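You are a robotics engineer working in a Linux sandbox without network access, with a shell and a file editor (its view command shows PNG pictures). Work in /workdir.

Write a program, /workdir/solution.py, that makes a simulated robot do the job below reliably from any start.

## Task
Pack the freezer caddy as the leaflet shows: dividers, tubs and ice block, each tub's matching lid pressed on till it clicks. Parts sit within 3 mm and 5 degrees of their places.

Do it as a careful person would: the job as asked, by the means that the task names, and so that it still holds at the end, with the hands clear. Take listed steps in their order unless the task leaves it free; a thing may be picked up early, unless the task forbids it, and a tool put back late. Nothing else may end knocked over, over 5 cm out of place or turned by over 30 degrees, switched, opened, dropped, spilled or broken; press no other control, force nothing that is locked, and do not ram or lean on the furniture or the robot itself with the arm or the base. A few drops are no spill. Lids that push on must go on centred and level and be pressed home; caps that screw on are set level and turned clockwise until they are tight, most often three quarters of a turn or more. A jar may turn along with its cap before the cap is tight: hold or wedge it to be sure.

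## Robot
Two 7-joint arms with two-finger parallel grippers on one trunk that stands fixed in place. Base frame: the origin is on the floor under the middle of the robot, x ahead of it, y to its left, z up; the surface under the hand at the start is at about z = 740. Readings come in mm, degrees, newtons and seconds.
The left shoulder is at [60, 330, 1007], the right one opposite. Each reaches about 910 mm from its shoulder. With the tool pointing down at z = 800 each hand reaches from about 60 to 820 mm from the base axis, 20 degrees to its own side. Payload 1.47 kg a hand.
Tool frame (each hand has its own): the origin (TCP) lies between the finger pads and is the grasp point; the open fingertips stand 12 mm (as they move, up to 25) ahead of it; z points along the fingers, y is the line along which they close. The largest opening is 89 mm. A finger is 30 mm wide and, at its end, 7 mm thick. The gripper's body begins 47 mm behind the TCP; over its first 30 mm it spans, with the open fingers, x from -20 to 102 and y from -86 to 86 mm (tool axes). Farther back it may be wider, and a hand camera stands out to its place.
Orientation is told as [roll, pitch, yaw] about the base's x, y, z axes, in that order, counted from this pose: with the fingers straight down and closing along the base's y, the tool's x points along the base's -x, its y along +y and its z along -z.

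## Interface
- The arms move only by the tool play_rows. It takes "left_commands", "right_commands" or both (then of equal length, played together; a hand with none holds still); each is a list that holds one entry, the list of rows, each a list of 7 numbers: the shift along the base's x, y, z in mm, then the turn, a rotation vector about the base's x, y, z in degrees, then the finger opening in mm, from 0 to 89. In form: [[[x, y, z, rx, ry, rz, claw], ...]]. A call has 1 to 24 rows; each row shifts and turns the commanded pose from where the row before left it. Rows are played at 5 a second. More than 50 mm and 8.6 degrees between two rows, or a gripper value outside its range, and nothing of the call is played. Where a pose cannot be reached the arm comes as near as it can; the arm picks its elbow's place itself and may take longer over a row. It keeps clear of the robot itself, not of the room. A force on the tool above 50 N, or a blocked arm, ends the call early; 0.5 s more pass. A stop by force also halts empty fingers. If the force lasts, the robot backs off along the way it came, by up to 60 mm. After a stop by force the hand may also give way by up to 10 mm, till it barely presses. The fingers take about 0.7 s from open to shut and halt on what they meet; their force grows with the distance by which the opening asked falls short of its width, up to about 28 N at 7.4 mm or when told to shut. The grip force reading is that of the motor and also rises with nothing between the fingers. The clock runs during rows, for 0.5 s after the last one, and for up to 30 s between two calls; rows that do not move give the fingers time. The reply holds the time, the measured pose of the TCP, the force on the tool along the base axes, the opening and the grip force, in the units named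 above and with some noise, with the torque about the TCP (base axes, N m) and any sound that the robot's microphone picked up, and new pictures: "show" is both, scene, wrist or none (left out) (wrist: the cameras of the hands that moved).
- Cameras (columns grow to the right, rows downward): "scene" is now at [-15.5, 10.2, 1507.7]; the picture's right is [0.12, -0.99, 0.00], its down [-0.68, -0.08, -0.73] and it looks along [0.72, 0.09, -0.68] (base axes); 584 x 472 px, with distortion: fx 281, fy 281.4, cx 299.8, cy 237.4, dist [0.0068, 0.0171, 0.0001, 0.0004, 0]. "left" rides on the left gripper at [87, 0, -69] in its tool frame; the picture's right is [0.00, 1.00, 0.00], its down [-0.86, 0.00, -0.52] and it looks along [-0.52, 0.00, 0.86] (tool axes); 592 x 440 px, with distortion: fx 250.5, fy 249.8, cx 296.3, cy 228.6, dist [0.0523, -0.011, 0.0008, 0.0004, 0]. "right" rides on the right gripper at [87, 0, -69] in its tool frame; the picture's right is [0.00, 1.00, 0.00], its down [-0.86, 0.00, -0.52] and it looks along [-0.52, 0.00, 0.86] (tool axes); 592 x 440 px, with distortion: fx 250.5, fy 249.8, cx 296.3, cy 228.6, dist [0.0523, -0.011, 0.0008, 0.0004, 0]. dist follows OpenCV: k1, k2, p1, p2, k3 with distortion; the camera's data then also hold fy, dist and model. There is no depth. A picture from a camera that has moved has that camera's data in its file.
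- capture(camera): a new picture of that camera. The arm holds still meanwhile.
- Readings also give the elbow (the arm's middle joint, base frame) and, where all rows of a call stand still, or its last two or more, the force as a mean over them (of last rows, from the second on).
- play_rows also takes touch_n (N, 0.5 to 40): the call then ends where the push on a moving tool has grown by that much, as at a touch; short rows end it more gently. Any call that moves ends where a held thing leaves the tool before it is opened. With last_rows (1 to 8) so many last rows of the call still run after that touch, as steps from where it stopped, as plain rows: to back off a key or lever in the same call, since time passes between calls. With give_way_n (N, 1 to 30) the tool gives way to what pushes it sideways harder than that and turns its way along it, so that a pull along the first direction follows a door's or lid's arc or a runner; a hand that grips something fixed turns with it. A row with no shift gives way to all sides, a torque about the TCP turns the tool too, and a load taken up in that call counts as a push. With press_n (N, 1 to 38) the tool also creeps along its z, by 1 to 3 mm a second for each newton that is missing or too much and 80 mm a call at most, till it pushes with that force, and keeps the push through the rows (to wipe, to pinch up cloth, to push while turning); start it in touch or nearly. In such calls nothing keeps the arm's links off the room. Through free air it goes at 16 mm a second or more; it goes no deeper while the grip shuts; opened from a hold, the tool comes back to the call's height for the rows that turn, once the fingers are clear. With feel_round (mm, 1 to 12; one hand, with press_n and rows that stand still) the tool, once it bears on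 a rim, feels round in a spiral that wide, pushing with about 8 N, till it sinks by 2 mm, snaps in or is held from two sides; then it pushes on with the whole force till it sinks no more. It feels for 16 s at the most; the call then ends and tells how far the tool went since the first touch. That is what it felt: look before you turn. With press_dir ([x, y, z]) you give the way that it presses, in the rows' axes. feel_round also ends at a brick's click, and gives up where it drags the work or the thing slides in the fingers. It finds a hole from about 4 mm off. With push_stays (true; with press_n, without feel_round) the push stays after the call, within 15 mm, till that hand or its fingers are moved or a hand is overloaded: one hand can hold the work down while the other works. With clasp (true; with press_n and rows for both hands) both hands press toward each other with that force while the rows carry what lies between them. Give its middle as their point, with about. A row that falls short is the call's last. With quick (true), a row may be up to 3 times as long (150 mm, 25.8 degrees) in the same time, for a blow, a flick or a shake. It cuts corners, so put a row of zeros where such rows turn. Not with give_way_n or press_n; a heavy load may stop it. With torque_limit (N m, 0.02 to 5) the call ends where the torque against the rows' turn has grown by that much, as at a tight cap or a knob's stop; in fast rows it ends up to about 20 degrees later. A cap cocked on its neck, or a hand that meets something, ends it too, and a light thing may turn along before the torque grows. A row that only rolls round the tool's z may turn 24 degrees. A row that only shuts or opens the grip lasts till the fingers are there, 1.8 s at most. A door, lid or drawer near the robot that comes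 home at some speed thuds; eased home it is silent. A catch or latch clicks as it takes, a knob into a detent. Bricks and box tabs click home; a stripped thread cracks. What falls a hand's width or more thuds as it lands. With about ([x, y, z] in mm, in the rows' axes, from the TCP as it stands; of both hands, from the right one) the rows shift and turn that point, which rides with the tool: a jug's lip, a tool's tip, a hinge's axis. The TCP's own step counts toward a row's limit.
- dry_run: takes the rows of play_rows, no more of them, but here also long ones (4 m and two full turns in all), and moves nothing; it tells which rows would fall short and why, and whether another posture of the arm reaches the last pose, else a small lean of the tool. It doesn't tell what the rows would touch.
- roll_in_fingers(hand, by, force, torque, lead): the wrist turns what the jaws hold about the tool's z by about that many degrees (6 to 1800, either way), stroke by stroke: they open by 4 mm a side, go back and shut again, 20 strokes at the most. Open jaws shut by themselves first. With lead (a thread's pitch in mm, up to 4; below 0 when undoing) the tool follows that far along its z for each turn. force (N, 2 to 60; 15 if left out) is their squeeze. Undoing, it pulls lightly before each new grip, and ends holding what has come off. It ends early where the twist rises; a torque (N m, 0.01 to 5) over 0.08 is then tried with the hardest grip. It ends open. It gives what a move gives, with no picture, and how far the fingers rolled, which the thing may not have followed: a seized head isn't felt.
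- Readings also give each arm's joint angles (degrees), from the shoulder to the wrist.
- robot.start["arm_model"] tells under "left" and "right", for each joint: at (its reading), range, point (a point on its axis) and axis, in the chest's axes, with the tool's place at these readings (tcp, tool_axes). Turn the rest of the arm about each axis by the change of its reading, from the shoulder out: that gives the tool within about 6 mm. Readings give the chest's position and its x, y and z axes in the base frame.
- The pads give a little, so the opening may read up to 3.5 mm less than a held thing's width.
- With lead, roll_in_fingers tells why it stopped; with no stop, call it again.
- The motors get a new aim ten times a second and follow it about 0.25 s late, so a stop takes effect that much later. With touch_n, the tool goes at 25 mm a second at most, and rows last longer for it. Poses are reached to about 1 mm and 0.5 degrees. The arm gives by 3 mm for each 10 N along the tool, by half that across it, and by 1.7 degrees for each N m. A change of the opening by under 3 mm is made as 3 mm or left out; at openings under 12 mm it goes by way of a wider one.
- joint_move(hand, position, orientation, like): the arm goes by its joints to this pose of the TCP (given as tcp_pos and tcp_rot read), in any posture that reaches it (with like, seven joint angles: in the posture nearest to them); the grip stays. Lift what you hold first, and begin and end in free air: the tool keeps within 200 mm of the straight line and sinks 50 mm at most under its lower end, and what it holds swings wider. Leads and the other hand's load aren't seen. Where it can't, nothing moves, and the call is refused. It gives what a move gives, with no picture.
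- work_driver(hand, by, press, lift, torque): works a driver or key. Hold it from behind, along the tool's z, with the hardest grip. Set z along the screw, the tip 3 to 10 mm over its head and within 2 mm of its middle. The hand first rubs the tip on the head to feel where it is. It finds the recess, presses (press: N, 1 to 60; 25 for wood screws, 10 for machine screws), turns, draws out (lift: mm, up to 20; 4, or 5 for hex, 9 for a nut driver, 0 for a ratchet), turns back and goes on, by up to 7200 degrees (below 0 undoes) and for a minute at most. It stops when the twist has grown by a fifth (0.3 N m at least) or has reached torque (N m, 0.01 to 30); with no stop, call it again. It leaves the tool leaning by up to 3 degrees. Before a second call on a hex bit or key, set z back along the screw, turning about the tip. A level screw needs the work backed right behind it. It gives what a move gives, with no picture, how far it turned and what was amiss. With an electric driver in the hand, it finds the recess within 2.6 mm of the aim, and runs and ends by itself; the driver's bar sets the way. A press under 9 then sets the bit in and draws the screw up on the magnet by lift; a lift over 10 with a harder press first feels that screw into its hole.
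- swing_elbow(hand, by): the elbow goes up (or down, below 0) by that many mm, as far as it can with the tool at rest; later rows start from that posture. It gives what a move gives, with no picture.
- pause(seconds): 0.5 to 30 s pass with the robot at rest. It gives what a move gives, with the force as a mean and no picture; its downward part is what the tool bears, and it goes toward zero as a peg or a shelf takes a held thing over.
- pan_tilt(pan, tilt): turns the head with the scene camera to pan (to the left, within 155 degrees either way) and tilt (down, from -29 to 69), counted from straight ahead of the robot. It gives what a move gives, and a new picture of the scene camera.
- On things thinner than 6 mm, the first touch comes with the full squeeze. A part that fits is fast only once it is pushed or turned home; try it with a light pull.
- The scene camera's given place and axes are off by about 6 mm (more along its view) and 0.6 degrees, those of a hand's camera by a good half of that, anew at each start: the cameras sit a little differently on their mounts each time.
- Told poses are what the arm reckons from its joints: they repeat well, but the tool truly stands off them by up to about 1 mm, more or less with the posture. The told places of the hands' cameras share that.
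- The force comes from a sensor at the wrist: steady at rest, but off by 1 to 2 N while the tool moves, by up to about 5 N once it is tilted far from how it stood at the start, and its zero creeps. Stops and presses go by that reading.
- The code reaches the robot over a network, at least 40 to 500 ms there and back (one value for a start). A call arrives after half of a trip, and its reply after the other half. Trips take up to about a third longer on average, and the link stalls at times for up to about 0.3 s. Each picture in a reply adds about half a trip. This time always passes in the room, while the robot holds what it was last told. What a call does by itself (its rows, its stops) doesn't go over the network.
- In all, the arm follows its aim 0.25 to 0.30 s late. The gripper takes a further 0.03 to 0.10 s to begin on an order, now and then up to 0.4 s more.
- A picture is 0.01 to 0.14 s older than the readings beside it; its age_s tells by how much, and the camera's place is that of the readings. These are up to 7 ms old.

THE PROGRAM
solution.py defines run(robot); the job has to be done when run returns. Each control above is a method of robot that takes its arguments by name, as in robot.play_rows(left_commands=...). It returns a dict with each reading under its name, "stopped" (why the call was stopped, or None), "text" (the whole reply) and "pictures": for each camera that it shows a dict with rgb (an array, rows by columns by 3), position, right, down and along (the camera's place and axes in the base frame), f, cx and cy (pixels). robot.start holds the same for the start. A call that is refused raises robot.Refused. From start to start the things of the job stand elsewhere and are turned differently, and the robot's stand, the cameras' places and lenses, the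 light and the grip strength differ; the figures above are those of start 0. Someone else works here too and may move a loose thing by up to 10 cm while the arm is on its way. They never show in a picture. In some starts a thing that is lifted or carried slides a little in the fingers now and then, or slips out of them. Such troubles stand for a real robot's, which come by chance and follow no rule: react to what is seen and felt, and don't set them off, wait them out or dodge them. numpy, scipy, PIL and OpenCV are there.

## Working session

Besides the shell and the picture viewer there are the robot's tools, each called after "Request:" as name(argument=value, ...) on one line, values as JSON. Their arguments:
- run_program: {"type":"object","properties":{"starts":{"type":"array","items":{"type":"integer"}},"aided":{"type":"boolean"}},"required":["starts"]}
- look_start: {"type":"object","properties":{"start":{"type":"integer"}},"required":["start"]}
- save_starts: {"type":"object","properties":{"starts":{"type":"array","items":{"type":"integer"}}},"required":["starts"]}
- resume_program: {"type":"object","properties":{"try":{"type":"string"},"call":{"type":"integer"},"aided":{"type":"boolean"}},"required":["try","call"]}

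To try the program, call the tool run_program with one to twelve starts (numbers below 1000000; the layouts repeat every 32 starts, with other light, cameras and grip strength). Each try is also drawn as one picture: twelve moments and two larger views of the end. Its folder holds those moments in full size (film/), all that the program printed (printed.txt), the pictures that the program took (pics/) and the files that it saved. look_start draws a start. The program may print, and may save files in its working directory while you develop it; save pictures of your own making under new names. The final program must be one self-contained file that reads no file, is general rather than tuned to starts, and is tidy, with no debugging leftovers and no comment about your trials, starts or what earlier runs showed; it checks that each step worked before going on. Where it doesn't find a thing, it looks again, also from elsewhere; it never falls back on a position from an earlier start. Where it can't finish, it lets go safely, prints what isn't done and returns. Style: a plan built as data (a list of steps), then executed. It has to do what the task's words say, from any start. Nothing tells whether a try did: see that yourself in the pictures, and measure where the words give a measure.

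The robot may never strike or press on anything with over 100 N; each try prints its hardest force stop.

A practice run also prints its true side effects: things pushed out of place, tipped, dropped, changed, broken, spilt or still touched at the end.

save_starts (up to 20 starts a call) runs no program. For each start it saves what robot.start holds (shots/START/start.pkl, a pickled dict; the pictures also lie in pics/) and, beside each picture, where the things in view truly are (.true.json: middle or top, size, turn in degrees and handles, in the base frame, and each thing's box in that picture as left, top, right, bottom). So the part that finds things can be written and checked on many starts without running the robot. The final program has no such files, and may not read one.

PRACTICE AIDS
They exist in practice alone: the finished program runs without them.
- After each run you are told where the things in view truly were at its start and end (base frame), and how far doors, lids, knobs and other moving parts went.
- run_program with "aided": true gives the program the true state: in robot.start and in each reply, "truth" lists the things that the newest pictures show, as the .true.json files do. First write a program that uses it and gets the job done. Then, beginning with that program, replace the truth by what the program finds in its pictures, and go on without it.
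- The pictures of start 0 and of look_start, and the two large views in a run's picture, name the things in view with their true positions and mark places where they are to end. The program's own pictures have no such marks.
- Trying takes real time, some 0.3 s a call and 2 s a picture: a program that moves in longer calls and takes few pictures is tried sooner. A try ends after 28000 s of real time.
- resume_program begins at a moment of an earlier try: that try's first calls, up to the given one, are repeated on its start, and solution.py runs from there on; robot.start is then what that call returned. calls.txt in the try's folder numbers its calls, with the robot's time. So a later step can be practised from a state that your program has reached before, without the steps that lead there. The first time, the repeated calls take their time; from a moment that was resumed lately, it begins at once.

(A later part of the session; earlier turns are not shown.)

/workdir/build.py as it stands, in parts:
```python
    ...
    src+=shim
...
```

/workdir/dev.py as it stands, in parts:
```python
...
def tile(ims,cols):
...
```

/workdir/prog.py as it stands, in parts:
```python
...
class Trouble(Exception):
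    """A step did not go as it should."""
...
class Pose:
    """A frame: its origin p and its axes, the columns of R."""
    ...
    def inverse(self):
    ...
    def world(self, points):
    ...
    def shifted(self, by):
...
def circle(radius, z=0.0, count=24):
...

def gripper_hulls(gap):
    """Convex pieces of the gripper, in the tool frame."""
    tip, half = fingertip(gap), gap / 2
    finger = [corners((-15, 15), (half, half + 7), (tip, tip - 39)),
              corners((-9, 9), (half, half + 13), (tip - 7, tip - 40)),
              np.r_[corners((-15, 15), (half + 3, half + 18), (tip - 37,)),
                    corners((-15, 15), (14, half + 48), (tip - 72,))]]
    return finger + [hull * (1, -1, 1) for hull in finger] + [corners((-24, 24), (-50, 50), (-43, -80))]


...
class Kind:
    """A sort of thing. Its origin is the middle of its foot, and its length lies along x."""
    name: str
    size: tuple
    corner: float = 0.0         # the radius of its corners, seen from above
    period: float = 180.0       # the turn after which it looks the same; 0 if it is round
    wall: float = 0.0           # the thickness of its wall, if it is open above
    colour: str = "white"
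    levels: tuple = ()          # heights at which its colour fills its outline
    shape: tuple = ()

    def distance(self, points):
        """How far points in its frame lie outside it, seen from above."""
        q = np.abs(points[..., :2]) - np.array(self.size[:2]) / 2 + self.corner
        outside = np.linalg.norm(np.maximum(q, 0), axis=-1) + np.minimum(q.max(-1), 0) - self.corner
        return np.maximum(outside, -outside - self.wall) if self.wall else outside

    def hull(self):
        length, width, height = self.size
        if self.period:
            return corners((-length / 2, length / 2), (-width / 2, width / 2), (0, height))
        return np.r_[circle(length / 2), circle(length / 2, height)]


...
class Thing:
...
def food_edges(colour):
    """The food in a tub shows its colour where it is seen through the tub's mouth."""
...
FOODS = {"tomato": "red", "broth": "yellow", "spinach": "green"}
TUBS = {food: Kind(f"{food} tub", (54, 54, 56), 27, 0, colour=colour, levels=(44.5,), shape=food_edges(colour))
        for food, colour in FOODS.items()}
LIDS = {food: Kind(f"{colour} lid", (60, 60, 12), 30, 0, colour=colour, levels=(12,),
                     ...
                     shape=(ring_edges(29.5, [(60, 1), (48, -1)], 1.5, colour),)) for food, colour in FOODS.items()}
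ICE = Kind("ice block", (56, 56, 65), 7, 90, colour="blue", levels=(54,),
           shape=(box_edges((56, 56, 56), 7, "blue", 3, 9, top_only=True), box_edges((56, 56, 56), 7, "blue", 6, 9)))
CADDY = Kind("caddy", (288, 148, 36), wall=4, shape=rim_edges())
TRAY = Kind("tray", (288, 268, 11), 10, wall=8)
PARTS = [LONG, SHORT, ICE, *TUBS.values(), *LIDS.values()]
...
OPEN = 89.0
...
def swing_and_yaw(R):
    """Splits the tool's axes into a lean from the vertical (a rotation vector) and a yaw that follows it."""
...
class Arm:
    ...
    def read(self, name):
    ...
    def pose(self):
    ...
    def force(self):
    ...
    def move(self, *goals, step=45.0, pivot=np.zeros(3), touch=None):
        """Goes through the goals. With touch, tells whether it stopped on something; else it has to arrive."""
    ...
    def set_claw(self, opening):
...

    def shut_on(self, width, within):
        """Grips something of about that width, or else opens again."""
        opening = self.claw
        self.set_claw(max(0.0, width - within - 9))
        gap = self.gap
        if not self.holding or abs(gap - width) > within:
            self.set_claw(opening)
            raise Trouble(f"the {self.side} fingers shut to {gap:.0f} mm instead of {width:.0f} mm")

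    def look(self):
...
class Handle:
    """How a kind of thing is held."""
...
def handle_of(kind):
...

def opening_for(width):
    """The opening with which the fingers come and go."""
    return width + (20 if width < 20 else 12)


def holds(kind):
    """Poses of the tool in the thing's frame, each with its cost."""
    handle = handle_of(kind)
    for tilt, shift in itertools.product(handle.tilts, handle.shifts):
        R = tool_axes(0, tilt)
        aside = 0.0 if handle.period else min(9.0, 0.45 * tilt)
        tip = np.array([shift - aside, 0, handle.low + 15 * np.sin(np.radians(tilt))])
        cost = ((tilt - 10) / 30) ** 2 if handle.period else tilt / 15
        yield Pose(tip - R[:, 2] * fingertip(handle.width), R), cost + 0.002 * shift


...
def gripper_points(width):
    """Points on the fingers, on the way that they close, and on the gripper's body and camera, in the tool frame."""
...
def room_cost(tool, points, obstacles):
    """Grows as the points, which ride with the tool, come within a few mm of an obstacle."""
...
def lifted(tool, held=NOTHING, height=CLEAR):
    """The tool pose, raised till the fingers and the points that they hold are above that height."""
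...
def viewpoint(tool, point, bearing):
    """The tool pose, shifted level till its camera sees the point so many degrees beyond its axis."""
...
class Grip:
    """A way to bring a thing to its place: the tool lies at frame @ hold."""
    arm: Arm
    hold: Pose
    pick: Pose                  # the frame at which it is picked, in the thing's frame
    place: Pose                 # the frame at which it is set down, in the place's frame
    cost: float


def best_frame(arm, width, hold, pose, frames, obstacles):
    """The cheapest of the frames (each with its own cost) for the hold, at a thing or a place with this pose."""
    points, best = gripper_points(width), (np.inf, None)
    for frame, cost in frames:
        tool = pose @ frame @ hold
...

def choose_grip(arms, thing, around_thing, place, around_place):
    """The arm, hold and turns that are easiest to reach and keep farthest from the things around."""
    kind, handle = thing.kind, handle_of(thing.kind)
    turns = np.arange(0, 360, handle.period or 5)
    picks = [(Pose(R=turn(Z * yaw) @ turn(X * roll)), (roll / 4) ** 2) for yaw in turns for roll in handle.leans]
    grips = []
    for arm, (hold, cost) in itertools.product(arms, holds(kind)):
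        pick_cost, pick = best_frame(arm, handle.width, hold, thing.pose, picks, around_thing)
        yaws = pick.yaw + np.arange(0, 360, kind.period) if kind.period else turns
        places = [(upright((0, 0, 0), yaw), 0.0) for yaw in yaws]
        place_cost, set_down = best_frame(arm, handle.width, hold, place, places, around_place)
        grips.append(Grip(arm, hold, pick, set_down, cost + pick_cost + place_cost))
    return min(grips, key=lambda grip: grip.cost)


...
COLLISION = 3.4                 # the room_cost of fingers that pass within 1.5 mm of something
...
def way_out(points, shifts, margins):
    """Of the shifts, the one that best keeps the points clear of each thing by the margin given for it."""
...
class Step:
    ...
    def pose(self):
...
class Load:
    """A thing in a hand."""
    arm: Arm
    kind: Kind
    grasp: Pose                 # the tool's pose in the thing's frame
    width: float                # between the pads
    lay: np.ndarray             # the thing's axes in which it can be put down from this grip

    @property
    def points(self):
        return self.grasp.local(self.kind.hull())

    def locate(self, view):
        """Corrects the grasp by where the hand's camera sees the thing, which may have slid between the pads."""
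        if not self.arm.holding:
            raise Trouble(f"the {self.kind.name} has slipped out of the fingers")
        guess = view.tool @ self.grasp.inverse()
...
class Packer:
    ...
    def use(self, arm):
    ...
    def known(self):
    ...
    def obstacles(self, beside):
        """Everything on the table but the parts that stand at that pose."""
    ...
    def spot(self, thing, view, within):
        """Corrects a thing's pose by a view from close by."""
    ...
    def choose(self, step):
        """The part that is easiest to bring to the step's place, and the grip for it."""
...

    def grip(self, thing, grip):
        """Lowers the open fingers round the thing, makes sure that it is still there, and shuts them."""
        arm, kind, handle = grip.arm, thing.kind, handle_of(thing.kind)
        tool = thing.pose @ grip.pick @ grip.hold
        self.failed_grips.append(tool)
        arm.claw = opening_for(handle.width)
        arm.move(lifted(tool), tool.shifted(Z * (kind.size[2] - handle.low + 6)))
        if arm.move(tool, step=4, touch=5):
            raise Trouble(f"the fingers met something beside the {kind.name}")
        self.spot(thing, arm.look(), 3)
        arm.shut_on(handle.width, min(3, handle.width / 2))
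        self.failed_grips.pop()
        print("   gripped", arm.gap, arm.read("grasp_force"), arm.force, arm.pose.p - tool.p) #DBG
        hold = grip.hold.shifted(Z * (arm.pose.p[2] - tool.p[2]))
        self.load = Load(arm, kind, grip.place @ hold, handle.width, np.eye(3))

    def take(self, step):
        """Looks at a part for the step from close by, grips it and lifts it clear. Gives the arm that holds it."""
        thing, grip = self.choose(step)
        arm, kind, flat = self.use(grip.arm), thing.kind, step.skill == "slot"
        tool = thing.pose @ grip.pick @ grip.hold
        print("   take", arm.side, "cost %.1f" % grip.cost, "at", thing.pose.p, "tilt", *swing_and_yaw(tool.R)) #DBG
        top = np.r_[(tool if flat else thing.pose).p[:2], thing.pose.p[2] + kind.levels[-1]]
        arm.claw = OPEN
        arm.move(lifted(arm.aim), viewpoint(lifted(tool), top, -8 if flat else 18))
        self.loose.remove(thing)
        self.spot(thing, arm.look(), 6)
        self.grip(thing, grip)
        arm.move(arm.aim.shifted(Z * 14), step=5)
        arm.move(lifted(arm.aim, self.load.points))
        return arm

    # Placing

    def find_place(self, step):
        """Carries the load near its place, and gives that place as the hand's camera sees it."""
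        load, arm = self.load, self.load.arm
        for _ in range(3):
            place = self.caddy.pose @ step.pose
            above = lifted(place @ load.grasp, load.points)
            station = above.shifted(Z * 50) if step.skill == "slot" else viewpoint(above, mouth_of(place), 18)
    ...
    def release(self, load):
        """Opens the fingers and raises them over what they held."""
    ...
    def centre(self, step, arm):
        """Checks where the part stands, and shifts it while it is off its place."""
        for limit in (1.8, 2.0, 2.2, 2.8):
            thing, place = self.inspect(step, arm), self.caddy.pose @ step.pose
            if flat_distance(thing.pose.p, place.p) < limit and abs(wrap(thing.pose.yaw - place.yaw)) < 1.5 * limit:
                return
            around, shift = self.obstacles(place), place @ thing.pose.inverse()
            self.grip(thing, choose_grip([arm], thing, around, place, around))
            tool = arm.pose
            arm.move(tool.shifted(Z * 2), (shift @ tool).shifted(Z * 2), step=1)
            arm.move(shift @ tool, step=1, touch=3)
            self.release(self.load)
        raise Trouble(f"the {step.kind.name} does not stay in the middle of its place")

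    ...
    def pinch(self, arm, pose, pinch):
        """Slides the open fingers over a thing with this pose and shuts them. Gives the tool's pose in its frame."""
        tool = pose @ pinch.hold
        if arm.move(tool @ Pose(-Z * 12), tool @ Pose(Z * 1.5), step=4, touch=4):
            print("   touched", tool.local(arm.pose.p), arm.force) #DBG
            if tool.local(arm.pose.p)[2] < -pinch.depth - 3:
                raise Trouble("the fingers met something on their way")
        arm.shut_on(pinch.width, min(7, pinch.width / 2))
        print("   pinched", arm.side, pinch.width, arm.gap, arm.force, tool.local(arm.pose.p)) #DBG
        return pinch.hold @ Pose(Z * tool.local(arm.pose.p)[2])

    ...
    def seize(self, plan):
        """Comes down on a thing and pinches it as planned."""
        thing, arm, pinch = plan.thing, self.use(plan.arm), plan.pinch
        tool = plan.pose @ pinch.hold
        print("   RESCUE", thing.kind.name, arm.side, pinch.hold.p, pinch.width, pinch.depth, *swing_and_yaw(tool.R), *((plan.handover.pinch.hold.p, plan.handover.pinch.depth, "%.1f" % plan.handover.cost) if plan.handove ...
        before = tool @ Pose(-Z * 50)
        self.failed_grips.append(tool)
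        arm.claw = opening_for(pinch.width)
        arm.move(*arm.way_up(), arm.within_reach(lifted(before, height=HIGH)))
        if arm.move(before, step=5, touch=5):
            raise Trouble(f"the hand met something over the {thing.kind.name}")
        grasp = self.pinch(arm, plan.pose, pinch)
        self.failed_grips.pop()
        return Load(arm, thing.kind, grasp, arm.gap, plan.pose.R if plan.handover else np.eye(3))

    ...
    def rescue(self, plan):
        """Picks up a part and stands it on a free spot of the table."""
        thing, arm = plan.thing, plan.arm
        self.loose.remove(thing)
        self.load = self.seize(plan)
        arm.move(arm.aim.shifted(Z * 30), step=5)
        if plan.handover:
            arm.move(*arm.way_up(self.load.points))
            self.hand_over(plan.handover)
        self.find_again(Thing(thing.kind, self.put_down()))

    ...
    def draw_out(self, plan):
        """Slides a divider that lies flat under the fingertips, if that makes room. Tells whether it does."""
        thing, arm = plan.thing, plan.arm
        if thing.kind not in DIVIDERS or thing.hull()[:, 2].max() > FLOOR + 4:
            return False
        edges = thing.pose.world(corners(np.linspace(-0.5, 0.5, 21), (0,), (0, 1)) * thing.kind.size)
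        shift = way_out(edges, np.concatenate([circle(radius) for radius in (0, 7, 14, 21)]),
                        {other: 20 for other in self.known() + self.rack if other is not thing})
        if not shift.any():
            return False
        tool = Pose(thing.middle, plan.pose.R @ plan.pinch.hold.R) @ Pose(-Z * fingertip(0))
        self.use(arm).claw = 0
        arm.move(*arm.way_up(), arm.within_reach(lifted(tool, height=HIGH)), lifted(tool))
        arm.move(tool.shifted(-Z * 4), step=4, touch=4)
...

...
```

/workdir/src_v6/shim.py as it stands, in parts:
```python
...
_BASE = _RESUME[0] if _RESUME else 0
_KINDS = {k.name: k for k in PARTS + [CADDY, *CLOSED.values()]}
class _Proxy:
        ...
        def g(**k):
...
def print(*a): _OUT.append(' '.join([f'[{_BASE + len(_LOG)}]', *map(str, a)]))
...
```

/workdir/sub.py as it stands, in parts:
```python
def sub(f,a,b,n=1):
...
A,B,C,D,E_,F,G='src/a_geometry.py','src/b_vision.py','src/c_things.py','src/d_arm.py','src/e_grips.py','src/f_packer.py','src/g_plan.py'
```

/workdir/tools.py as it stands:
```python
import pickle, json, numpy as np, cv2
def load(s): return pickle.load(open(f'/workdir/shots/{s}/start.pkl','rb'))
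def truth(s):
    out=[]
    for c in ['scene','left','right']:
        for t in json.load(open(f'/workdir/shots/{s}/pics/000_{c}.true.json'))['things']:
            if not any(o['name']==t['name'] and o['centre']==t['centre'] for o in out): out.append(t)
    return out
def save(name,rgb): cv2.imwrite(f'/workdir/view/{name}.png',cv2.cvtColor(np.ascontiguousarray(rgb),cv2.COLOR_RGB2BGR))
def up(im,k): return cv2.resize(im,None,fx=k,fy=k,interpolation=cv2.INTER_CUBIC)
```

```bash
cd /workdir && python3 - <<'E'
from sub import *
sub(C,'''    shape: tuple = ()

    def distance(self, points):
        """How far points in its frame''','''    shape: tuple = ()
    weight: float = 0.4

    def distance(self, points):
        """How far points in its frame''')
sub(C,'''TUBS = {food: Kind(f"{food} tub", (54, 54, 56), 27, 0, colour=colour, levels=(44.5,), shape=food_edges(colour))
        for food, colour in FOODS.items()}''','''TUBS = {food: Kind(f"{food} tub", (54, 54, 56), 27, 0, colour=colour, levels=(44.5,), weight=1.1,
                   shape=food_edges(colour)) for food, colour in FOODS.items()}''')
sub(C,'''colour="blue", levels=(54,),
''','''colour="blue", levels=(54,), weight=1.9,
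''')
sub(C,'''TRAY = Kind("tray", (288, 268, 11), 10, wall=8)''','''TRAY = Kind("tray", (296, 276, 11), 14, wall=12)        # with 4 mm to spare on either side of its rim''')

sub(D,'''    def shut_on(self, width, within):
        """Grips something of about that width, or else opens again."""
        opening = self.claw
        self.set_claw(max(0.0, width - within - 9))
        gap = self.gap
        if not self.holding or abs(gap - width) > within:
''','''    def shut_on(self, width, less, more):
        """Grips something of that width, or so much less or more, or else opens again."""
        opening = self.claw
        self.set_claw(max(0.0, width - less - 9))
        gap = self.gap
        if not self.holding or not -less <= gap - width <= more:
''')

sub(E_,'''def opening_for(width):''','''UPPER_EDGE = Handle(60, 7, (0, 5))          # of a lid, with the fingers above a tray's rim


def opening_for(width):''')
sub(E_,'''def holds(kind):
    """Poses of the tool in the thing's frame, each with its cost."""
    handle = handle_of(kind)
''','''def holds(handle):
    """Poses of the tool in the thing's frame, each with its cost."""
''')
sub(E_,'''    arm: Arm
    hold: Pose
    pick: Pose ''','''    arm: Arm
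    handle: Handle
    hold: Pose
    pick: Pose ''')
sub(E_,'''    cost: float


def best_frame(''','''    cost: float

    def tool_on(self, thing):
        return thing.pose @ self.pick @ self.hold


def best_frame(''')
sub(E_,'''def choose_grip(arms, thing, around_thing, place, around_place):''','''def choose_grip(arms, thing, around_thing, place, around_place, handle=None):''')
sub(E_,'''    kind, handle = thing.kind, handle_of(thing.kind)
    turns''','''    kind, handle = thing.kind, handle or handle_of(thing.kind)
    turns''')
sub(E_,"itertools.product(arms, holds(kind))","itertools.product(arms, holds(handle))")
sub(E_,"Grip(arm, hold, pick,","Grip(arm, handle, hold, pick,")

sub(F,'''    lay: np.ndarray             # the thing's axes in which it can be put down from this grip
''','''    lay: np.ndarray             # the thing's axes in which it can be put down from this grip
    tare: float = 0.0           # the upward force that the hand read before it gripped
''')
sub(F,'''    def grip(self, thing, grip):
        """Lowers the open fingers round the thing, makes sure that it is still there, and shuts them."""
        arm, kind, handle = grip.arm, thing.kind, handle_of(thing.kind)
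        tool = thing.pose @ grip.pick @ grip.hold
        self.failed_grips.append(tool)
        arm.claw = opening_for(handle.width)
        arm.move(lifted(tool), tool.shifted(Z * (kind.size[2] - handle.low + 6)))
''','''    def approach(self, thing, grip):
        """Looks at a loose part from close by, on the way to gripping it."""
        arm, tool, flat = self.use(grip.arm), grip.tool_on(thing), thing.kind in DIVIDERS
        print("   take", arm.side, "cost %.1f" % grip.cost, "at", thing.pose.p, "tilt", *swing_and_yaw(tool.R)) #DBG
        top = np.r_[(tool if flat else thing.pose).p[:2], thing.pose.p[2] + thing.kind.levels[-1]]
        arm.claw = OPEN
        arm.move(lifted(arm.aim), viewpoint(lifted(tool), top, -8 if flat else 18))
        self.loose.remove(thing)
        self.spot(thing, arm.look(), 6)

    def grip(self, thing, grip):
        """Lowers the open fingers round the thing, makes sure that it is still there, and shuts them."""
        arm, kind, handle, tool = grip.arm, thing.kind, grip.handle, grip.tool_on(thing)
        self.failed_grips.append(tool)
        arm.claw = opening_for(handle.width)
        arm.move(lifted(tool), tool.shifted(Z * (kind.size[2] - handle.low + 6)))
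        tare = arm.force[2]
''')
sub(F,"arm.shut_on(handle.width, min(3, handle.width / 2))","arm.shut_on(handle.width, 3, 1.5)")
sub(F,"handle.width, np.eye(3))\n\n    def take","handle.width, np.eye(3), tare)\n\n    def take")
old=open(F).read(); a=old.index("    def take(self, step):"); b=old.index("    # Placing")
open(F,'w').write(old[:a]+'''    def lift_off(self, height):
        """Raises the load a little, and puts it back if more than its weight hangs on the fingers."""
        load, arm = self.load, self.load.arm
        tool = arm.aim
        arm.move(tool.shifted(Z * height), step=5)
        print("   weighs %.1f" % (load.tare - arm.force[2])) #DBG
        if load.tare - arm.force[2] > load.kind.weight + 1.3:
            self.failed_grips.append(tool)
            arm.move(tool, step=3, touch=6)
            self.release(load)
            raise Trouble(f"something else came up with the {load.kind.name}")

    def slide(self, thing, grip, shift):
        """Grips a thing and moves it a little way, just off its floor; shift is a pose that leads there."""
        self.grip(thing, grip)
        arm, tool = grip.arm, grip.arm.pose
        arm.move(tool.shifted(Z * 2), (shift @ tool).shifted(Z * 2), step=1)
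        arm.move(shift @ tool, step=1, touch=3)
        self.release(self.load)

    def draw_clear(self, lid):
        """Takes a lid by its upper edge and slides it away from the tray's rim."""
        around = self.obstacles(lid.pose)
        shift = way_out(lid.pose.world(circle(30, 3)), circles(8, 16, 24), dict.fromkeys(around, 20))
        around = [thing for thing in around if thing.kind is not TRAY]
        grip = choose_grip(self.arms, lid, around, lid.pose, around, UPPER_EDGE)
        print("   CLEARING", shift) #DBG
        self.approach(lid, grip)
        self.slide(lid, grip, Pose(shift))
        self.loose.append(Thing(lid.kind, lid.pose.shifted(shift)))

    def take(self, step):
        """Grips a part for the step and lifts it clear. Gives the arm that holds it."""
        thing, grip = self.choose(step)
        rim_cost = room_cost(grip.tool_on(thing), gripper_points(grip.handle.width), self.trays)
        if step.skill == "cap" and rim_cost > COLLISION:
            self.draw_clear(thing)
            thing, grip = self.choose(step)
        self.approach(thing, grip)
        self.grip(thing, grip)
        self.lift_off(14)
        grip.arm.move(lifted(grip.arm.aim, self.load.points))
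        return grip.arm

'''+old[b:])
sub(F,'''            around, shift = self.obstacles(place), place @ thing.pose.inverse()
            self.grip(thing, choose_grip([arm], thing, around, place, around))
            tool = arm.pose
            arm.move(tool.shifted(Z * 2), (shift @ tool).shifted(Z * 2), step=1)
            arm.move(shift @ tool, step=1, touch=3)
            self.release(self.load)
''','''            around = self.obstacles(place)
            self.slide(thing, choose_grip([arm], thing, around, place, around), place @ thing.pose.inverse())
''')
sub(F,"        arm.shut_on(pinch.width, min(7, pinch.width / 2))","        leeway = min(7, pinch.width / 2)\n        arm.shut_on(pinch.width, leeway, leeway)")
sub(F,'''        grasp = self.pinch(arm, plan.pose, pinch)
        self.failed_grips.pop()
        return Load(arm, thing.kind, grasp, arm.gap, plan.pose.R if plan.handover else np.eye(3))''','''        tare = arm.force[2]
        grasp = self.pinch(arm, plan.pose, pinch)
        self.failed_grips.pop()
        return Load(arm, thing.kind, grasp, arm.gap, plan.pose.R if plan.handover else np.eye(3), tare)''')
sub(F,"        arm.move(arm.aim.shifted(Z * 30), step=5)\n","        self.lift_off(30)\n")
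sub(F,'''        shift = way_out(edges, np.concatenate([circle(radius) for radius in (0, 7, 14, 21)]),
                        {other: 20 for other in self.known() + self.rack if other is not thing})
''','''        around = [other for other in self.known() + self.rack if other is not thing]
        shift = way_out(edges, circles(0, 7, 14, 21), dict.fromkeys(around, 20))
''')
sub(A,'''def gripper_hulls(gap):''','''def circles(*radii):
    return np.concatenate([circle(radius) for radius in radii])


def gripper_hulls(gap):''')
E
python3 build.py; grep -n "trays\|known\b" src/c_ways.py; sed -n 1,60p src/c_ways.py; cat hook.py; cat exp12.py | head -40
```

```text
1979 lines
15:def evidence(view, kind, known):
16:    """1 where a pixel has the part's colour, -0.5 where not, and 0 where a known thing may account for it."""
18:    alike = [thing.hull() for thing in known if thing.kind.colour in (kind.colour, "any")]
22:def sightings(views, kind, known, middle, reach):
23:    """The points at which the views best agree on a patch of the part's colour that no known thing accounts for."""
24:    grid, maps = Grid(middle, reach, 4.0), [np.maximum(evidence(view, kind, known), 0) for view in views]
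54:def fit_silhouette(views, kind, point, known):
59:    maps, body = [evidence(view, kind, known) for view in views], coloured_body(kind)
64:    near = [thing for thing in known if thing.distance(point) < kind.size[0] / 2 + 30]
120:def sharpened(views, kind, pose, known):
133:    alike = [thing.hull() for thing in known if kind in DIVIDERS and thing.kind in DIVIDERS]
140:def find_stray(views, kind, point, known):
142:    nearer = sightings(views, kind, known, point, 80)
143:    pose = nearer and fit_silhouette(views, kind, nearer[0], known)
146:    pose = sharpened(views, kind, pose, known)


# ---------------------------------------------------------------- parts that may lie any way up

def coloured_body(kind):
    """Points whose hull shows the part's colour from every side."""
    if kind in TUBS.values():
        return np.r_[circle(21.5, 1.5), circle(25.8, 44.5)]
    if kind is ICE:
        rounding = 7 * unit(corners((-1, 0, 1), (-1, 0, 1), (-1, 0, 1)))
        return (corners((-21, 21), (-21, 21), (7, 49))[:, None] + rounding).reshape(-1, 3)
    return kind.hull() * (1 if kind.period else (0.98, 0.98, 1))


def evidence(view, kind, known):
    """1 where a pixel has the part's colour, -0.5 where not, and 0 where a known thing may account for it."""
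    mask = view.tinted(kind.colour) if kind in TUBS.values() else view.coloured(kind.colour)
    alike = [thing.hull() for thing in known if thing.kind.colour in (kind.colour, "any")]
    return np.float32((1.5 * mask * (1 - view.wood) - 0.5) * view.without(alike))


def sightings(views, kind, known, middle, reach):
    """The points at which the views best agree on a patch of the part's colour that no known thing accounts for."""
    grid, maps = Grid(middle, reach, 4.0), [np.maximum(evidence(view, kind, known), 0) for view in views]
    heights, scores = np.arange(TABLE + 4, TABLE + 115, 10), []
    for z in heights:
        layers, seen = zip(*[grid.lay(view, image, z) for view, image in zip(views, maps)])
        layer = np.sum(layers, 0) / np.maximum(np.sum(seen, 0), 2.5, dtype=np.float32)
        scores.append(cv2.GaussianBlur(layer, (0, 0), 3.5) - cv2.GaussianBlur(layer, (0, 0), 20))
    best, level, points = np.max(scores, 0), np.argmax(scores, 0), []
    while len(points) < 3 and best.max() > 0.06:
        row, column = np.unravel_index(best.argmax(), best.shape)
        points.append(grid.point(column, row, heights[level[row, column]]))
        print("   sighting", kind.name, points[-1], "%.2f" % best.max()) #DBG
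        cv2.circle(best, (int(column), int(row)), 18, -1.0, -1)
    return points


def covered(views, maps, points):
    """The sum and the mean of the evidence that the hull of the points covers in the views."""
    total, area = 0.0, 1.0
    for view, image in zip(views, maps):
        pixels = np.clip(view.project(points), -300, 900)
        low, high = np.maximum(pixels.min(0).astype(int) - 1, 0), np.maximum(pixels.max(0).astype(int) + 3, 0)
        part = image[low[1]:high[1], low[0]:high[0]]
        if part.size:
            inside = np.zeros(part.shape, np.uint8)
            cv2.fillConvexPoly(inside, cv2.convexHull(np.int32((pixels - low) * 16)), 255, cv2.LINE_AA, 4)
            total += float((part * inside).sum())
            area += float(inside[part != 0].sum())
    return total / 255, total / area


def fit_silhouette(views, kind, point, known):
    """The pose near the point in which the part best covers a patch of its colour, if the two are alike.

    A divider among others is partly hidden, so it also has to keep out of the table and the things around.
    """
    maps, body = [evidence(view, kind, known) for view in views], coloured_body(kind)
    middle = body.mean(0)
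# practice hook: lets go of the part somewhere on its way
_DROP = {"at": None}
_play = Arm.play
def _play2(self, poses, **options):
    at = _DROP["at"]
    if at is None or self.read("grasp_force") < 12 or self.gap < 2 or flat_distance(poses[-1].p, self.aim.p) < 40:
        return _play(self, poses, **options)
    _DROP["at"] = None
    k = int(at * (len(poses) - 1)); poses = poses[:k + 4][:24]; wide = min(89.0, self.gap + 10)
    rows = [[*(b.p - a.p).tolist(), *turn_vector(b.R @ a.R.T).tolist(), float(self.claw if i < k else wide)]
            for i, (a, b) in enumerate(zip([self.aim] + poses, poses))]
    self.body.call("play_rows", **{f"{self.side}_commands": [rows]})
    self.aim, self.claw = self.pose, wide
    print("DROPPED", self.side, "at %.2f" % at, self.pose.p)
    return f"stopped in row 1 ({self.side} hand): the held thing left the tool"
Arm.play = _play2
_do9 = Packer.do
_n9 = []
def _do92(self, step):
    _n9.append(step)
    if len(_n9) > 1: raise Trouble("enough")
    return _do9(self, step)
Packer.do = _do92
```

```bash
cd /workdir && sed -i "s/PARTS + \[CADDY, \*CLOSED.values()\]/PARTS + [CADDY, TRAY, *CLOSED.values()]/" src/shim.py && python3 build.py; ls runs/031_start83/film runs/031_start83/pics | head -32 | tr '\n' ' '; cat runs/031_start83/pics/000_scene.json | head -c 700; python3 -c "
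import cv2,glob
for f in sorted(glob.glob('/workdir/runs/031_start83/film/*'))[-3:]: print(f,cv2.imread(f).shape if f.endswith('png') else '')"
```

```text
1979 lines
runs/031_start83/film: 00_0s.png 01_40s.png 02_90s.png 03_156s.png 04_226s.png 05_315s.png 06_393s.png 07_545s.png 08_756s.png 09_936s.png 10_1099s.png 11_1232s.png  runs/031_start83/pics: 000_left.json 000_left.png 000_right.json 000_right.png 000_scene.json 000_scene.png 006_left.json 006_left.png 009_left.json 009_left.png 011_left.json 011_left.png 014_left.json 014_left.png 016_left.json 016_left.png 019_left.json {"position": [-23.0, 4.3, 1495.3], "right": [0.0545, -0.9985, 0.0], "down": [-0.7834, -0.0428, -0.6201], "along": [0.6192, 0.0338, -0.7845], "f": 270.2, "cx": 299.8, "cy": 237.4, "fy": 270.5, "dist": [0.0068, 0.0171, 0.0001, 0.0004, 0], "model": "radial", "age_s": 0.022}/workdir/runs/031_start83/film/09_936s.png (400, 640, 3)
/workdir/runs/031_start83/film/10_1099s.png (400, 640, 3)
/workdir/runs/031_start83/film/11_1232s.png (400, 640, 3)
```

```bash
cd /workdir && cat > moved.py <<'E'
# overlay of the table early (cyan) and at the end (red): colour fringes show trays / rack / leaflet that moved
import sys,glob,cv2,numpy as np
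from dev import tile,save
ims=[]
for b in sys.argv[2:]:
  for d in sorted(glob.glob(f'runs/{b}*')):
    fs=sorted(glob.glob(d+'/film/*.png')); g=[cv2.imread(f,0) for f in fs]
    a=np.uint8(np.median(g[:3],0)); z=g[-1]
    m=(z<np.percentile(z[100:270,190:450],15)); 
    im=np.dstack([z,a,a])[70:270,160:480].copy(); im=cv2.resize(im,None,fx=float(sys.argv[1]),fy=float(sys.argv[1]),interpolation=cv2.INTER_CUBIC)
    cv2.putText(im,d.split('start')[1],(3,18),0,0.6,(255,255,0),2); ims.append(im)
save('a',tile(ims,6 if len(ims)>12 else 4))
E
python3 moved.py 1 028 029 030 031
```

```text
(no output)
```

View /workdir/view/a.png

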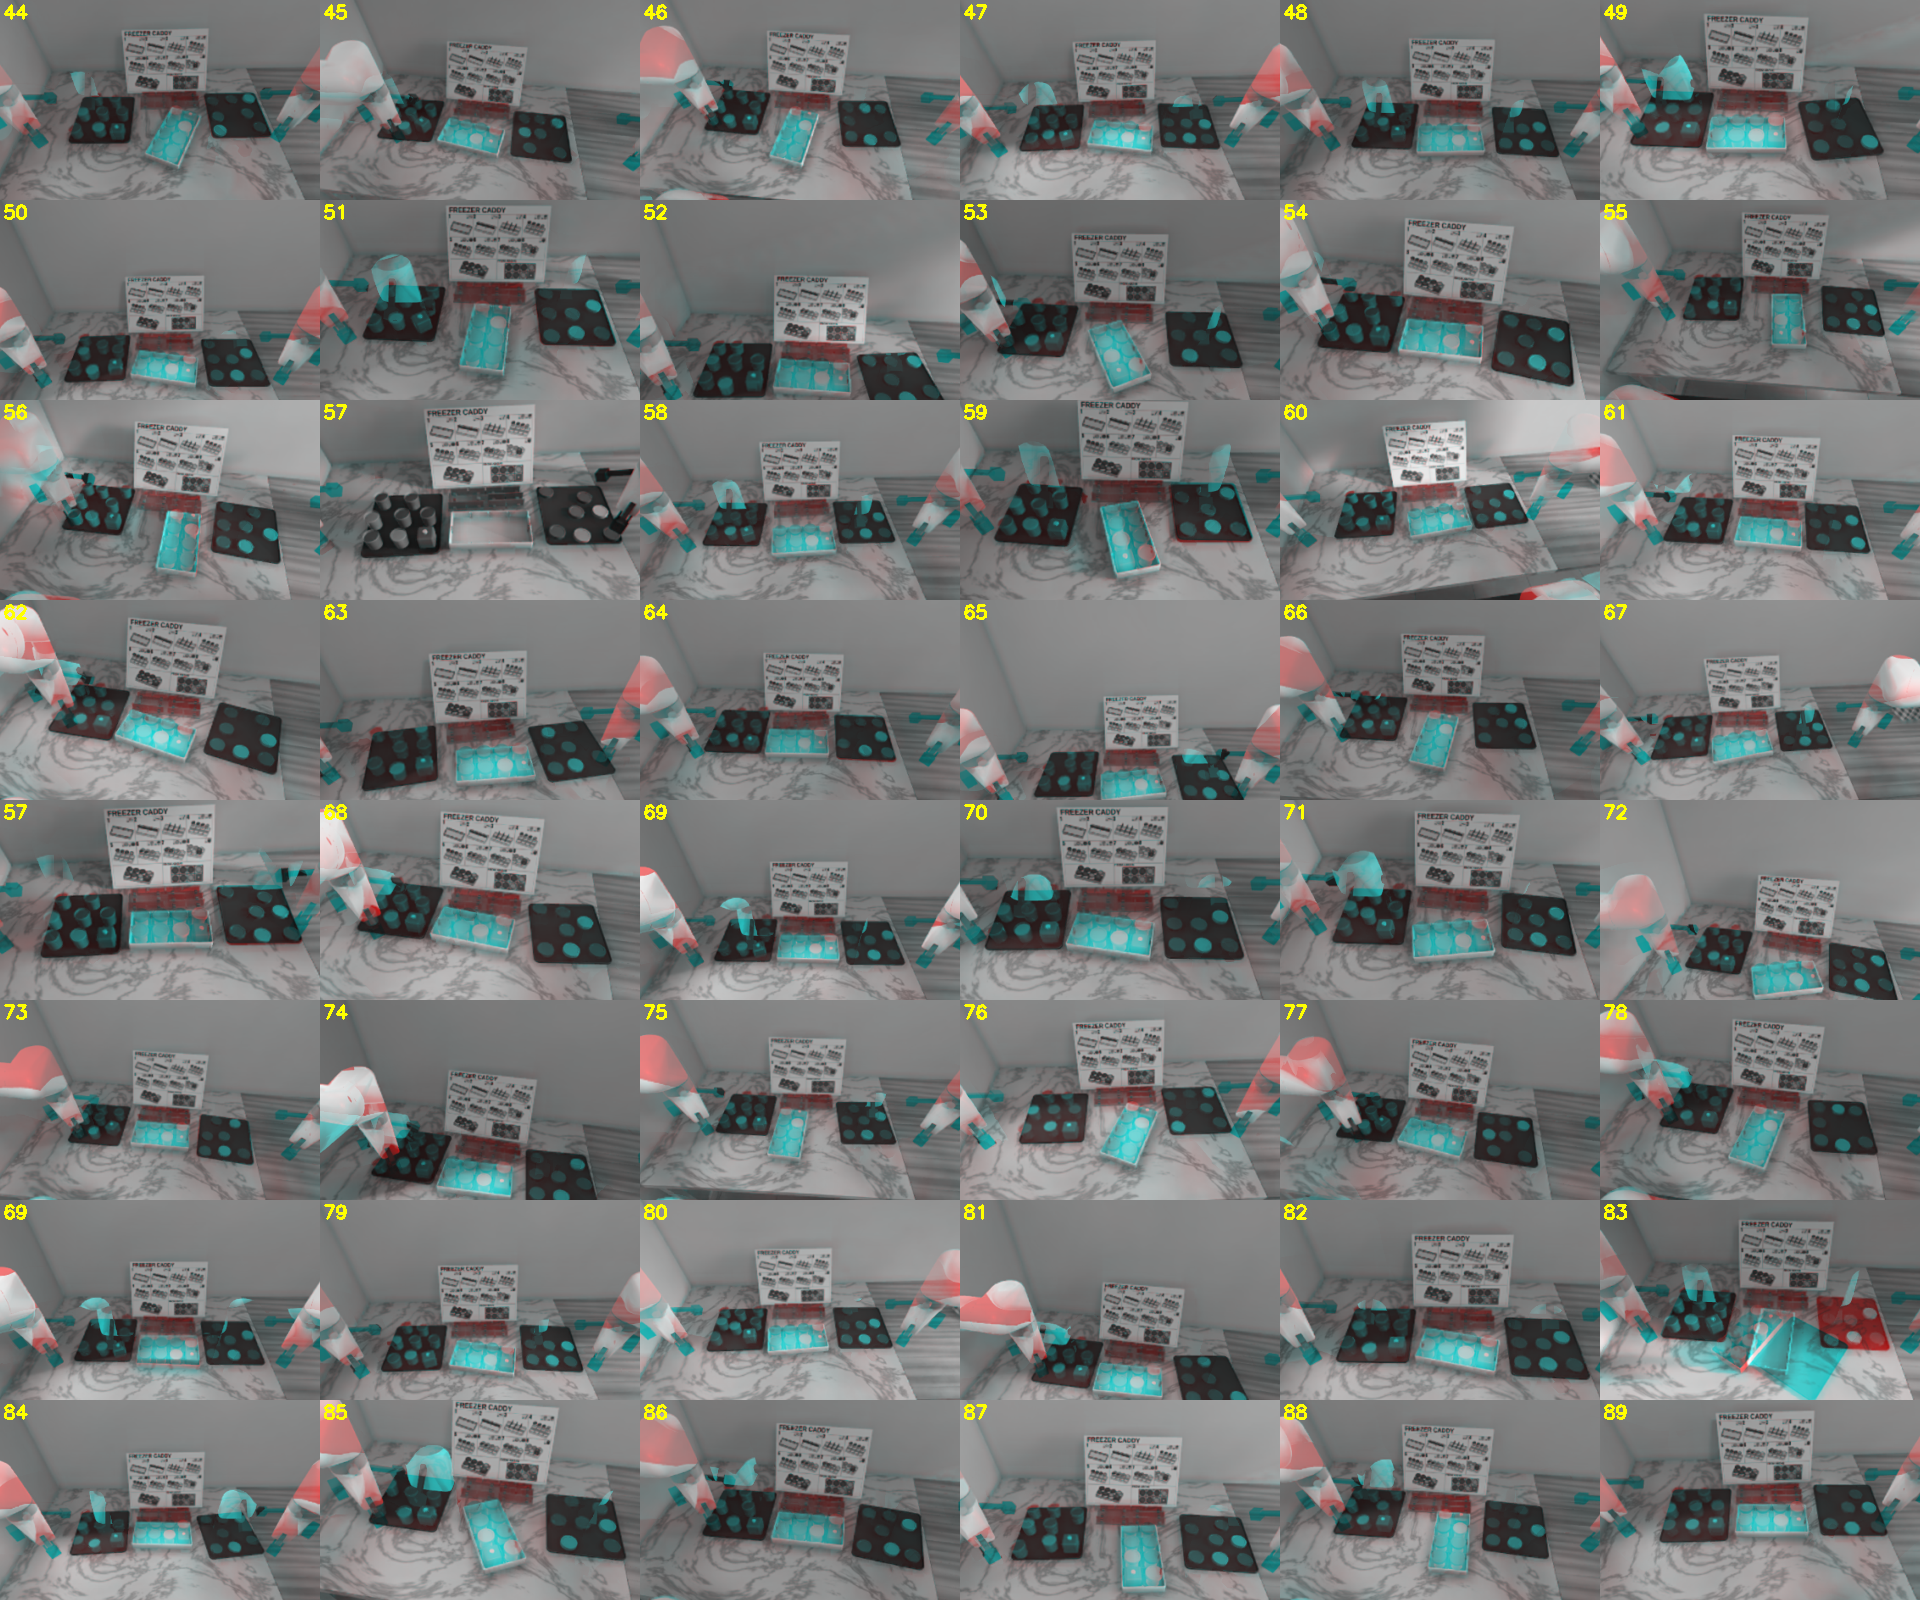

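```bash
cd /workdir && python3 -c "import solution"
```

```text
(no output)
```

Request:
run_program(starts=[83,64,51,121])

```text
start 83: the program ran to its end; ended at 1041 s after 566 calls; force stops 0; side effects: none; picture: runs/032_start83/film.png
truly, at the start (base frame, mm): freezer caddy middle [523.0, 11.0, 758.0], turned 173.0 degrees; long divider middle [791.0, 4.0, 762.0], turned -92.0 degrees; short divider middle [721.0, 84.0, 762.0], turned -92.0 degrees; short divider middle [716.0, -72.0, 762.0], turned -92.0 degrees; short divider middle [752.0, -73.0, 762.0], turned -92.0 degrees; frozen tomato tub middle [696.0, 346.0, 772.0], turned -120.0 degrees; frozen tomato tub middle [567.0, 429.0, 772.0], turned -92.0 degrees; frozen tomato tub middle [746.0, 240.0, 772.0], turned -92.0 degrees; frozen broth tub middle [579.0, 349.0, 772.0], turned 70.0 degrees; frozen spinach tub middle [653.0, 243.0, 772.0], turned -92.0 degrees; frozen spinach tub middle [753.0, 422.0, 772.0], turned -92.0 degrees; frozen broth tub middle [678.0, 441.0, 772.0], turned -33.0 degrees; ice block middle [576.0, 256.0, 776.0], turned -55.0 degrees; tub lid middle [549.0, -408.0, 750.0], turned -91.0 degrees; tub lid middle [645.0, -228.0, 750.0], turned -91.0 degrees; tub lid middle [755.0, -230.0, 750.0], turned -62.0 degrees
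truly, at the end (base frame, mm): freezer caddy middle [525.0, 12.0, 758.0], turned 173.0 degrees; long divider middle [524.0, 12.0, 762.0], turned 173.0 degrees; short divider middle [525.0, 12.0, 762.0], turned -97.0 degrees; short divider middle [455.0, 21.0, 762.0], turned -97.0 degrees; short divider middle [594.0, 3.0, 762.0], turned -97.0 degrees; frozen tomato tub middle [493.0, 50.0, 772.0], turned -153.0 degrees; frozen tomato tub middle [424.0, 61.0, 772.0], turned -148.0 degrees; frozen tomato tub middle [565.0, 44.0, 772.0], turned -129.0 degrees; frozen broth tub middle [556.0, -27.0, 772.0], turned 18.0 degrees; frozen spinach tub middle [416.0, -11.0, 772.0], turned -38.0 degrees; frozen spinach tub middle [484.0, -18.0, 772.0], turned -149.0 degrees; frozen broth tub middle [632.0, 34.0, 772.0], turned -85.0 degrees; ice block middle [625.0, -36.0, 776.0], turned -97.0 degrees; tub lid middle [493.0, 50.0, 798.0], turned -43.0 degrees; tub lid middle [424.0, 61.0, 798.0], turned -128.0 degrees; tub lid middle [565.0, 44.0, 798.0], turned -29.0 degrees
0 troubles; [566] The caddy is packed.

start 64: the program ran to its end; ended at 1225 s after 597 calls; force stops 0; side effects: none; picture: runs/032_start64/film.png
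truly, at the start (base frame, mm): freezer caddy middle [584.0, 62.0, 758.0], turned -89.0 degrees; long divider middle [785.0, 57.0, 762.0], turned -84.0 degrees; short divider middle [706.0, 127.0, 762.0], turned -84.0 degrees; short divider middle [721.0, -28.0, 762.0], turned -84.0 degrees; short divider middle [757.0, -25.0, 762.0], turned -84.0 degrees; frozen tomato tub middle [672.0, 365.0, 772.0], turned -90.0 degrees; frozen tomato tub middle [589.0, 456.0, 772.0], turned 0.0 degrees; frozen tomato tub middle [781.0, 257.0, 772.0], turned 4.0 degrees; frozen broth tub middle [579.0, 366.0, 772.0], turned -90.0 degrees; frozen spinach tub middle [671.0, 274.0, 772.0], turned -90.0 degrees; frozen spinach tub middle [768.0, 374.0, 772.0], turned 65.0 degrees; frozen broth tub middle [702.0, 469.0, 772.0], turned -119.0 degrees; ice block middle [566.0, 277.0, 776.0], turned -16.0 degrees; tub lid middle [741.0, -348.0, 750.0], turned -60.0 degrees; tub lid middle [734.0, -178.0, 750.0], turned 27.0 degrees; tub lid middle [745.0, -261.0, 750.0], turned -91.0 degrees
truly, at the end (base frame, mm): freezer caddy middle [586.0, 61.0, 758.0], turned -89.0 degrees; long divider middle [586.0, 61.0, 762.0], turned -89.0 degrees; short divider middle [585.0, 131.0, 762.0], turned 1.0 degrees; short divider middle [586.0, 61.0, 762.0], turned -179.0 degrees; short divider middle [588.0, -9.0, 762.0], turned 1.0 degrees; frozen tomato tub middle [624.0, 27.0, 772.0], turned -129.0 degrees; frozen tomato tub middle [621.0, 166.0, 772.0], turned -24.0 degrees; frozen broth tub middle [623.0, -45.0, 772.0], turned 152.0 degrees; frozen spinach tub middle [550.0, 165.0, 772.0], turned -124.0 degrees; frozen spinach tub middle [551.0, 94.0, 772.0], turned 13.0 degrees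; frozen broth tub middle [551.0, 25.0, 772.0], turned -162.0 degrees; ice block middle [554.0, -43.0, 776.0], turned -89.0 degrees; tub lid middle [624.0, 27.0, 798.0], turned -43.0 degrees; tub lid middle [620.0, 95.0, 798.0], turned 18.0 degrees; tub lid middle [621.0, 166.0, 798.0], turned -40.0 degrees; tub lid middle [551.0, 25.0, 798.0], turned -122.0 degrees
1 troubles; [597] The caddy is packed.

start 51: the program ran to its end; ended at 1489 s after 825 calls; force stops 0; side effects: none; picture: runs/032_start51/film.png
truly, at the start (base frame, mm): freezer caddy middle [523.0, 11.0, 758.0], turned 173.0 degrees; long divider middle [791.0, 4.0, 762.0], turned -92.0 degrees; short divider middle [721.0, 84.0, 762.0], turned -92.0 degrees; short divider middle [716.0, -72.0, 762.0], turned -92.0 degrees; short divider middle [752.0, -73.0, 762.0], turned -92.0 degrees; frozen tomato tub middle [696.0, 346.0, 772.0], turned -120.0 degrees; frozen tomato tub middle [567.0, 429.0, 772.0], turned -92.0 degrees; frozen tomato tub middle [746.0, 240.0, 772.0], turned -92.0 degrees; frozen broth tub middle [579.0, 349.0, 772.0], turned 70.0 degrees; frozen spinach tub middle [653.0, 243.0, 772.0], turned -92.0 degrees; frozen spinach tub middle [753.0, 422.0, 772.0], turned -92.0 degrees; frozen broth tub middle [678.0, 441.0, 772.0], turned -33.0 degrees; ice block middle [576.0, 256.0, 776.0], turned -55.0 degrees; tub lid middle [549.0, -408.0, 750.0], turned -91.0 degrees; tub lid middle [645.0, -228.0, 750.0], turned -91.0 degrees; tub lid middle [755.0, -230.0, 750.0], turned -62.0 degrees
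truly, at the end (base frame, mm): freezer caddy middle [524.0, 13.0, 758.0], turned 172.0 degrees; long divider middle [523.0, 13.0, 762.0], turned 172.0 degrees; short divider middle [524.0, 13.0, 762.0], turned -98.0 degrees; short divider middle [455.0, 23.0, 762.0], turned -98.0 degrees; short divider middle [593.0, 4.0, 762.0], turned 82.0 degrees; frozen tomato tub middle [494.0, 53.0, 772.0], turned -153.0 degrees; frozen tomato tub middle [424.0, 62.0, 772.0], turned -149.0 degrees; frozen tomato tub middle [562.0, 42.0, 772.0], turned -130.0 degrees; frozen broth tub middle [553.0, -26.0, 772.0], turned 13.0 degrees; frozen spinach tub middle [415.0, -8.0, 772.0], turned -39.0 degrees; frozen spinach tub middle [484.0, -17.0, 772.0], turned -150.0 degrees; frozen broth tub middle [632.0, 33.0, 772.0], turned -83.0 degrees; ice block middle [623.0, -36.0, 776.0], turned -7.0 degrees; tub lid middle [494.0, 53.0, 799.0], turned -148.0 degrees; tub lid middle [424.0, 62.0, 798.0], turned -132.0 degrees; tub lid middle [562.0, 42.0, 798.0], turned -67.0 degrees
5 troubles; [825] The caddy is packed.

start 121: the program ran to its end; ended at 980 s after 551 calls; force stops 0; side effects: none; picture: runs/032_start121/film.png
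truly, at the start (base frame, mm): freezer caddy middle [541.0, -57.0, 758.0], turned -93.0 degrees; long divider middle [737.0, -55.0, 762.0], turned -91.0 degrees; short divider middle [667.0, 24.0, 762.0], turned -91.0 degrees; short divider middle [664.0, -131.0, 762.0], turned -91.0 degrees; short divider middle [700.0, -132.0, 762.0], turned -91.0 degrees; frozen tomato tub middle [607.0, 256.0, 772.0], turned -91.0 degrees; frozen tomato tub middle [515.0, 348.0, 772.0], turned -91.0 degrees; frozen tomato tub middle [691.0, 230.0, 772.0], turned 101.0 degrees; frozen broth tub middle [514.0, 257.0, 772.0], turned -91.0 degrees; frozen spinach tub middle [605.0, 165.0, 772.0], turned -91.0 degrees; frozen spinach tub middle [701.0, 345.0, 772.0], turned -91.0 degrees; frozen broth tub middle [602.0, 363.0, 772.0], turned 10.0 degrees; ice block middle [512.0, 166.0, 776.0], turned -91.0 degrees; tub lid middle [492.0, -488.0, 750.0], turned -3.0 degrees; tub lid middle [721.0, -302.0, 750.0], turned 154.0 degrees; tub lid middle [679.0, -447.0, 750.0], turned 168.0 degrees
truly, at the end (base frame, mm): freezer caddy middle [544.0, -57.0, 758.0], turned -93.0 degrees; long divider middle [544.0, -57.0, 762.0], turned -93.0 degrees; short divider middle [547.0, 13.0, 762.0], turned -3.0 degrees; short divider middle [540.0, -127.0, 762.0], turned 177.0 degrees; short divider middle [543.0, -57.0, 762.0], turned 177.0 degrees; frozen tomato tub middle [576.0, -95.0, 772.0], turned 147.0 degrees; frozen tomato tub middle [581.0, -23.0, 772.0], turned 149.0 degrees; frozen tomato tub middle [585.0, 44.0, 772.0], turned 73.0 degrees; frozen broth tub middle [507.0, -90.0, 772.0], turned -122.0 degrees; frozen spinach tub middle [510.0, -20.0, 772.0], turned -115.0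 degrees; frozen spinach tub middle [513.0, 49.0, 772.0], turned -135.0 degrees; frozen broth tub middle [573.0, -165.0, 772.0], turned -88.0 degrees; ice block middle [503.0, -160.0, 776.0], turned -93.0 degrees; tub lid middle [576.0, -95.0, 798.0], turned 9.0 degrees; tub lid middle [581.0, -23.0, 798.0], turned -84.0 degrees; tub lid middle [585.0, 44.0, 798.0], turned -140.0 degrees
0 troubles; [551] The caddy is packed.
```

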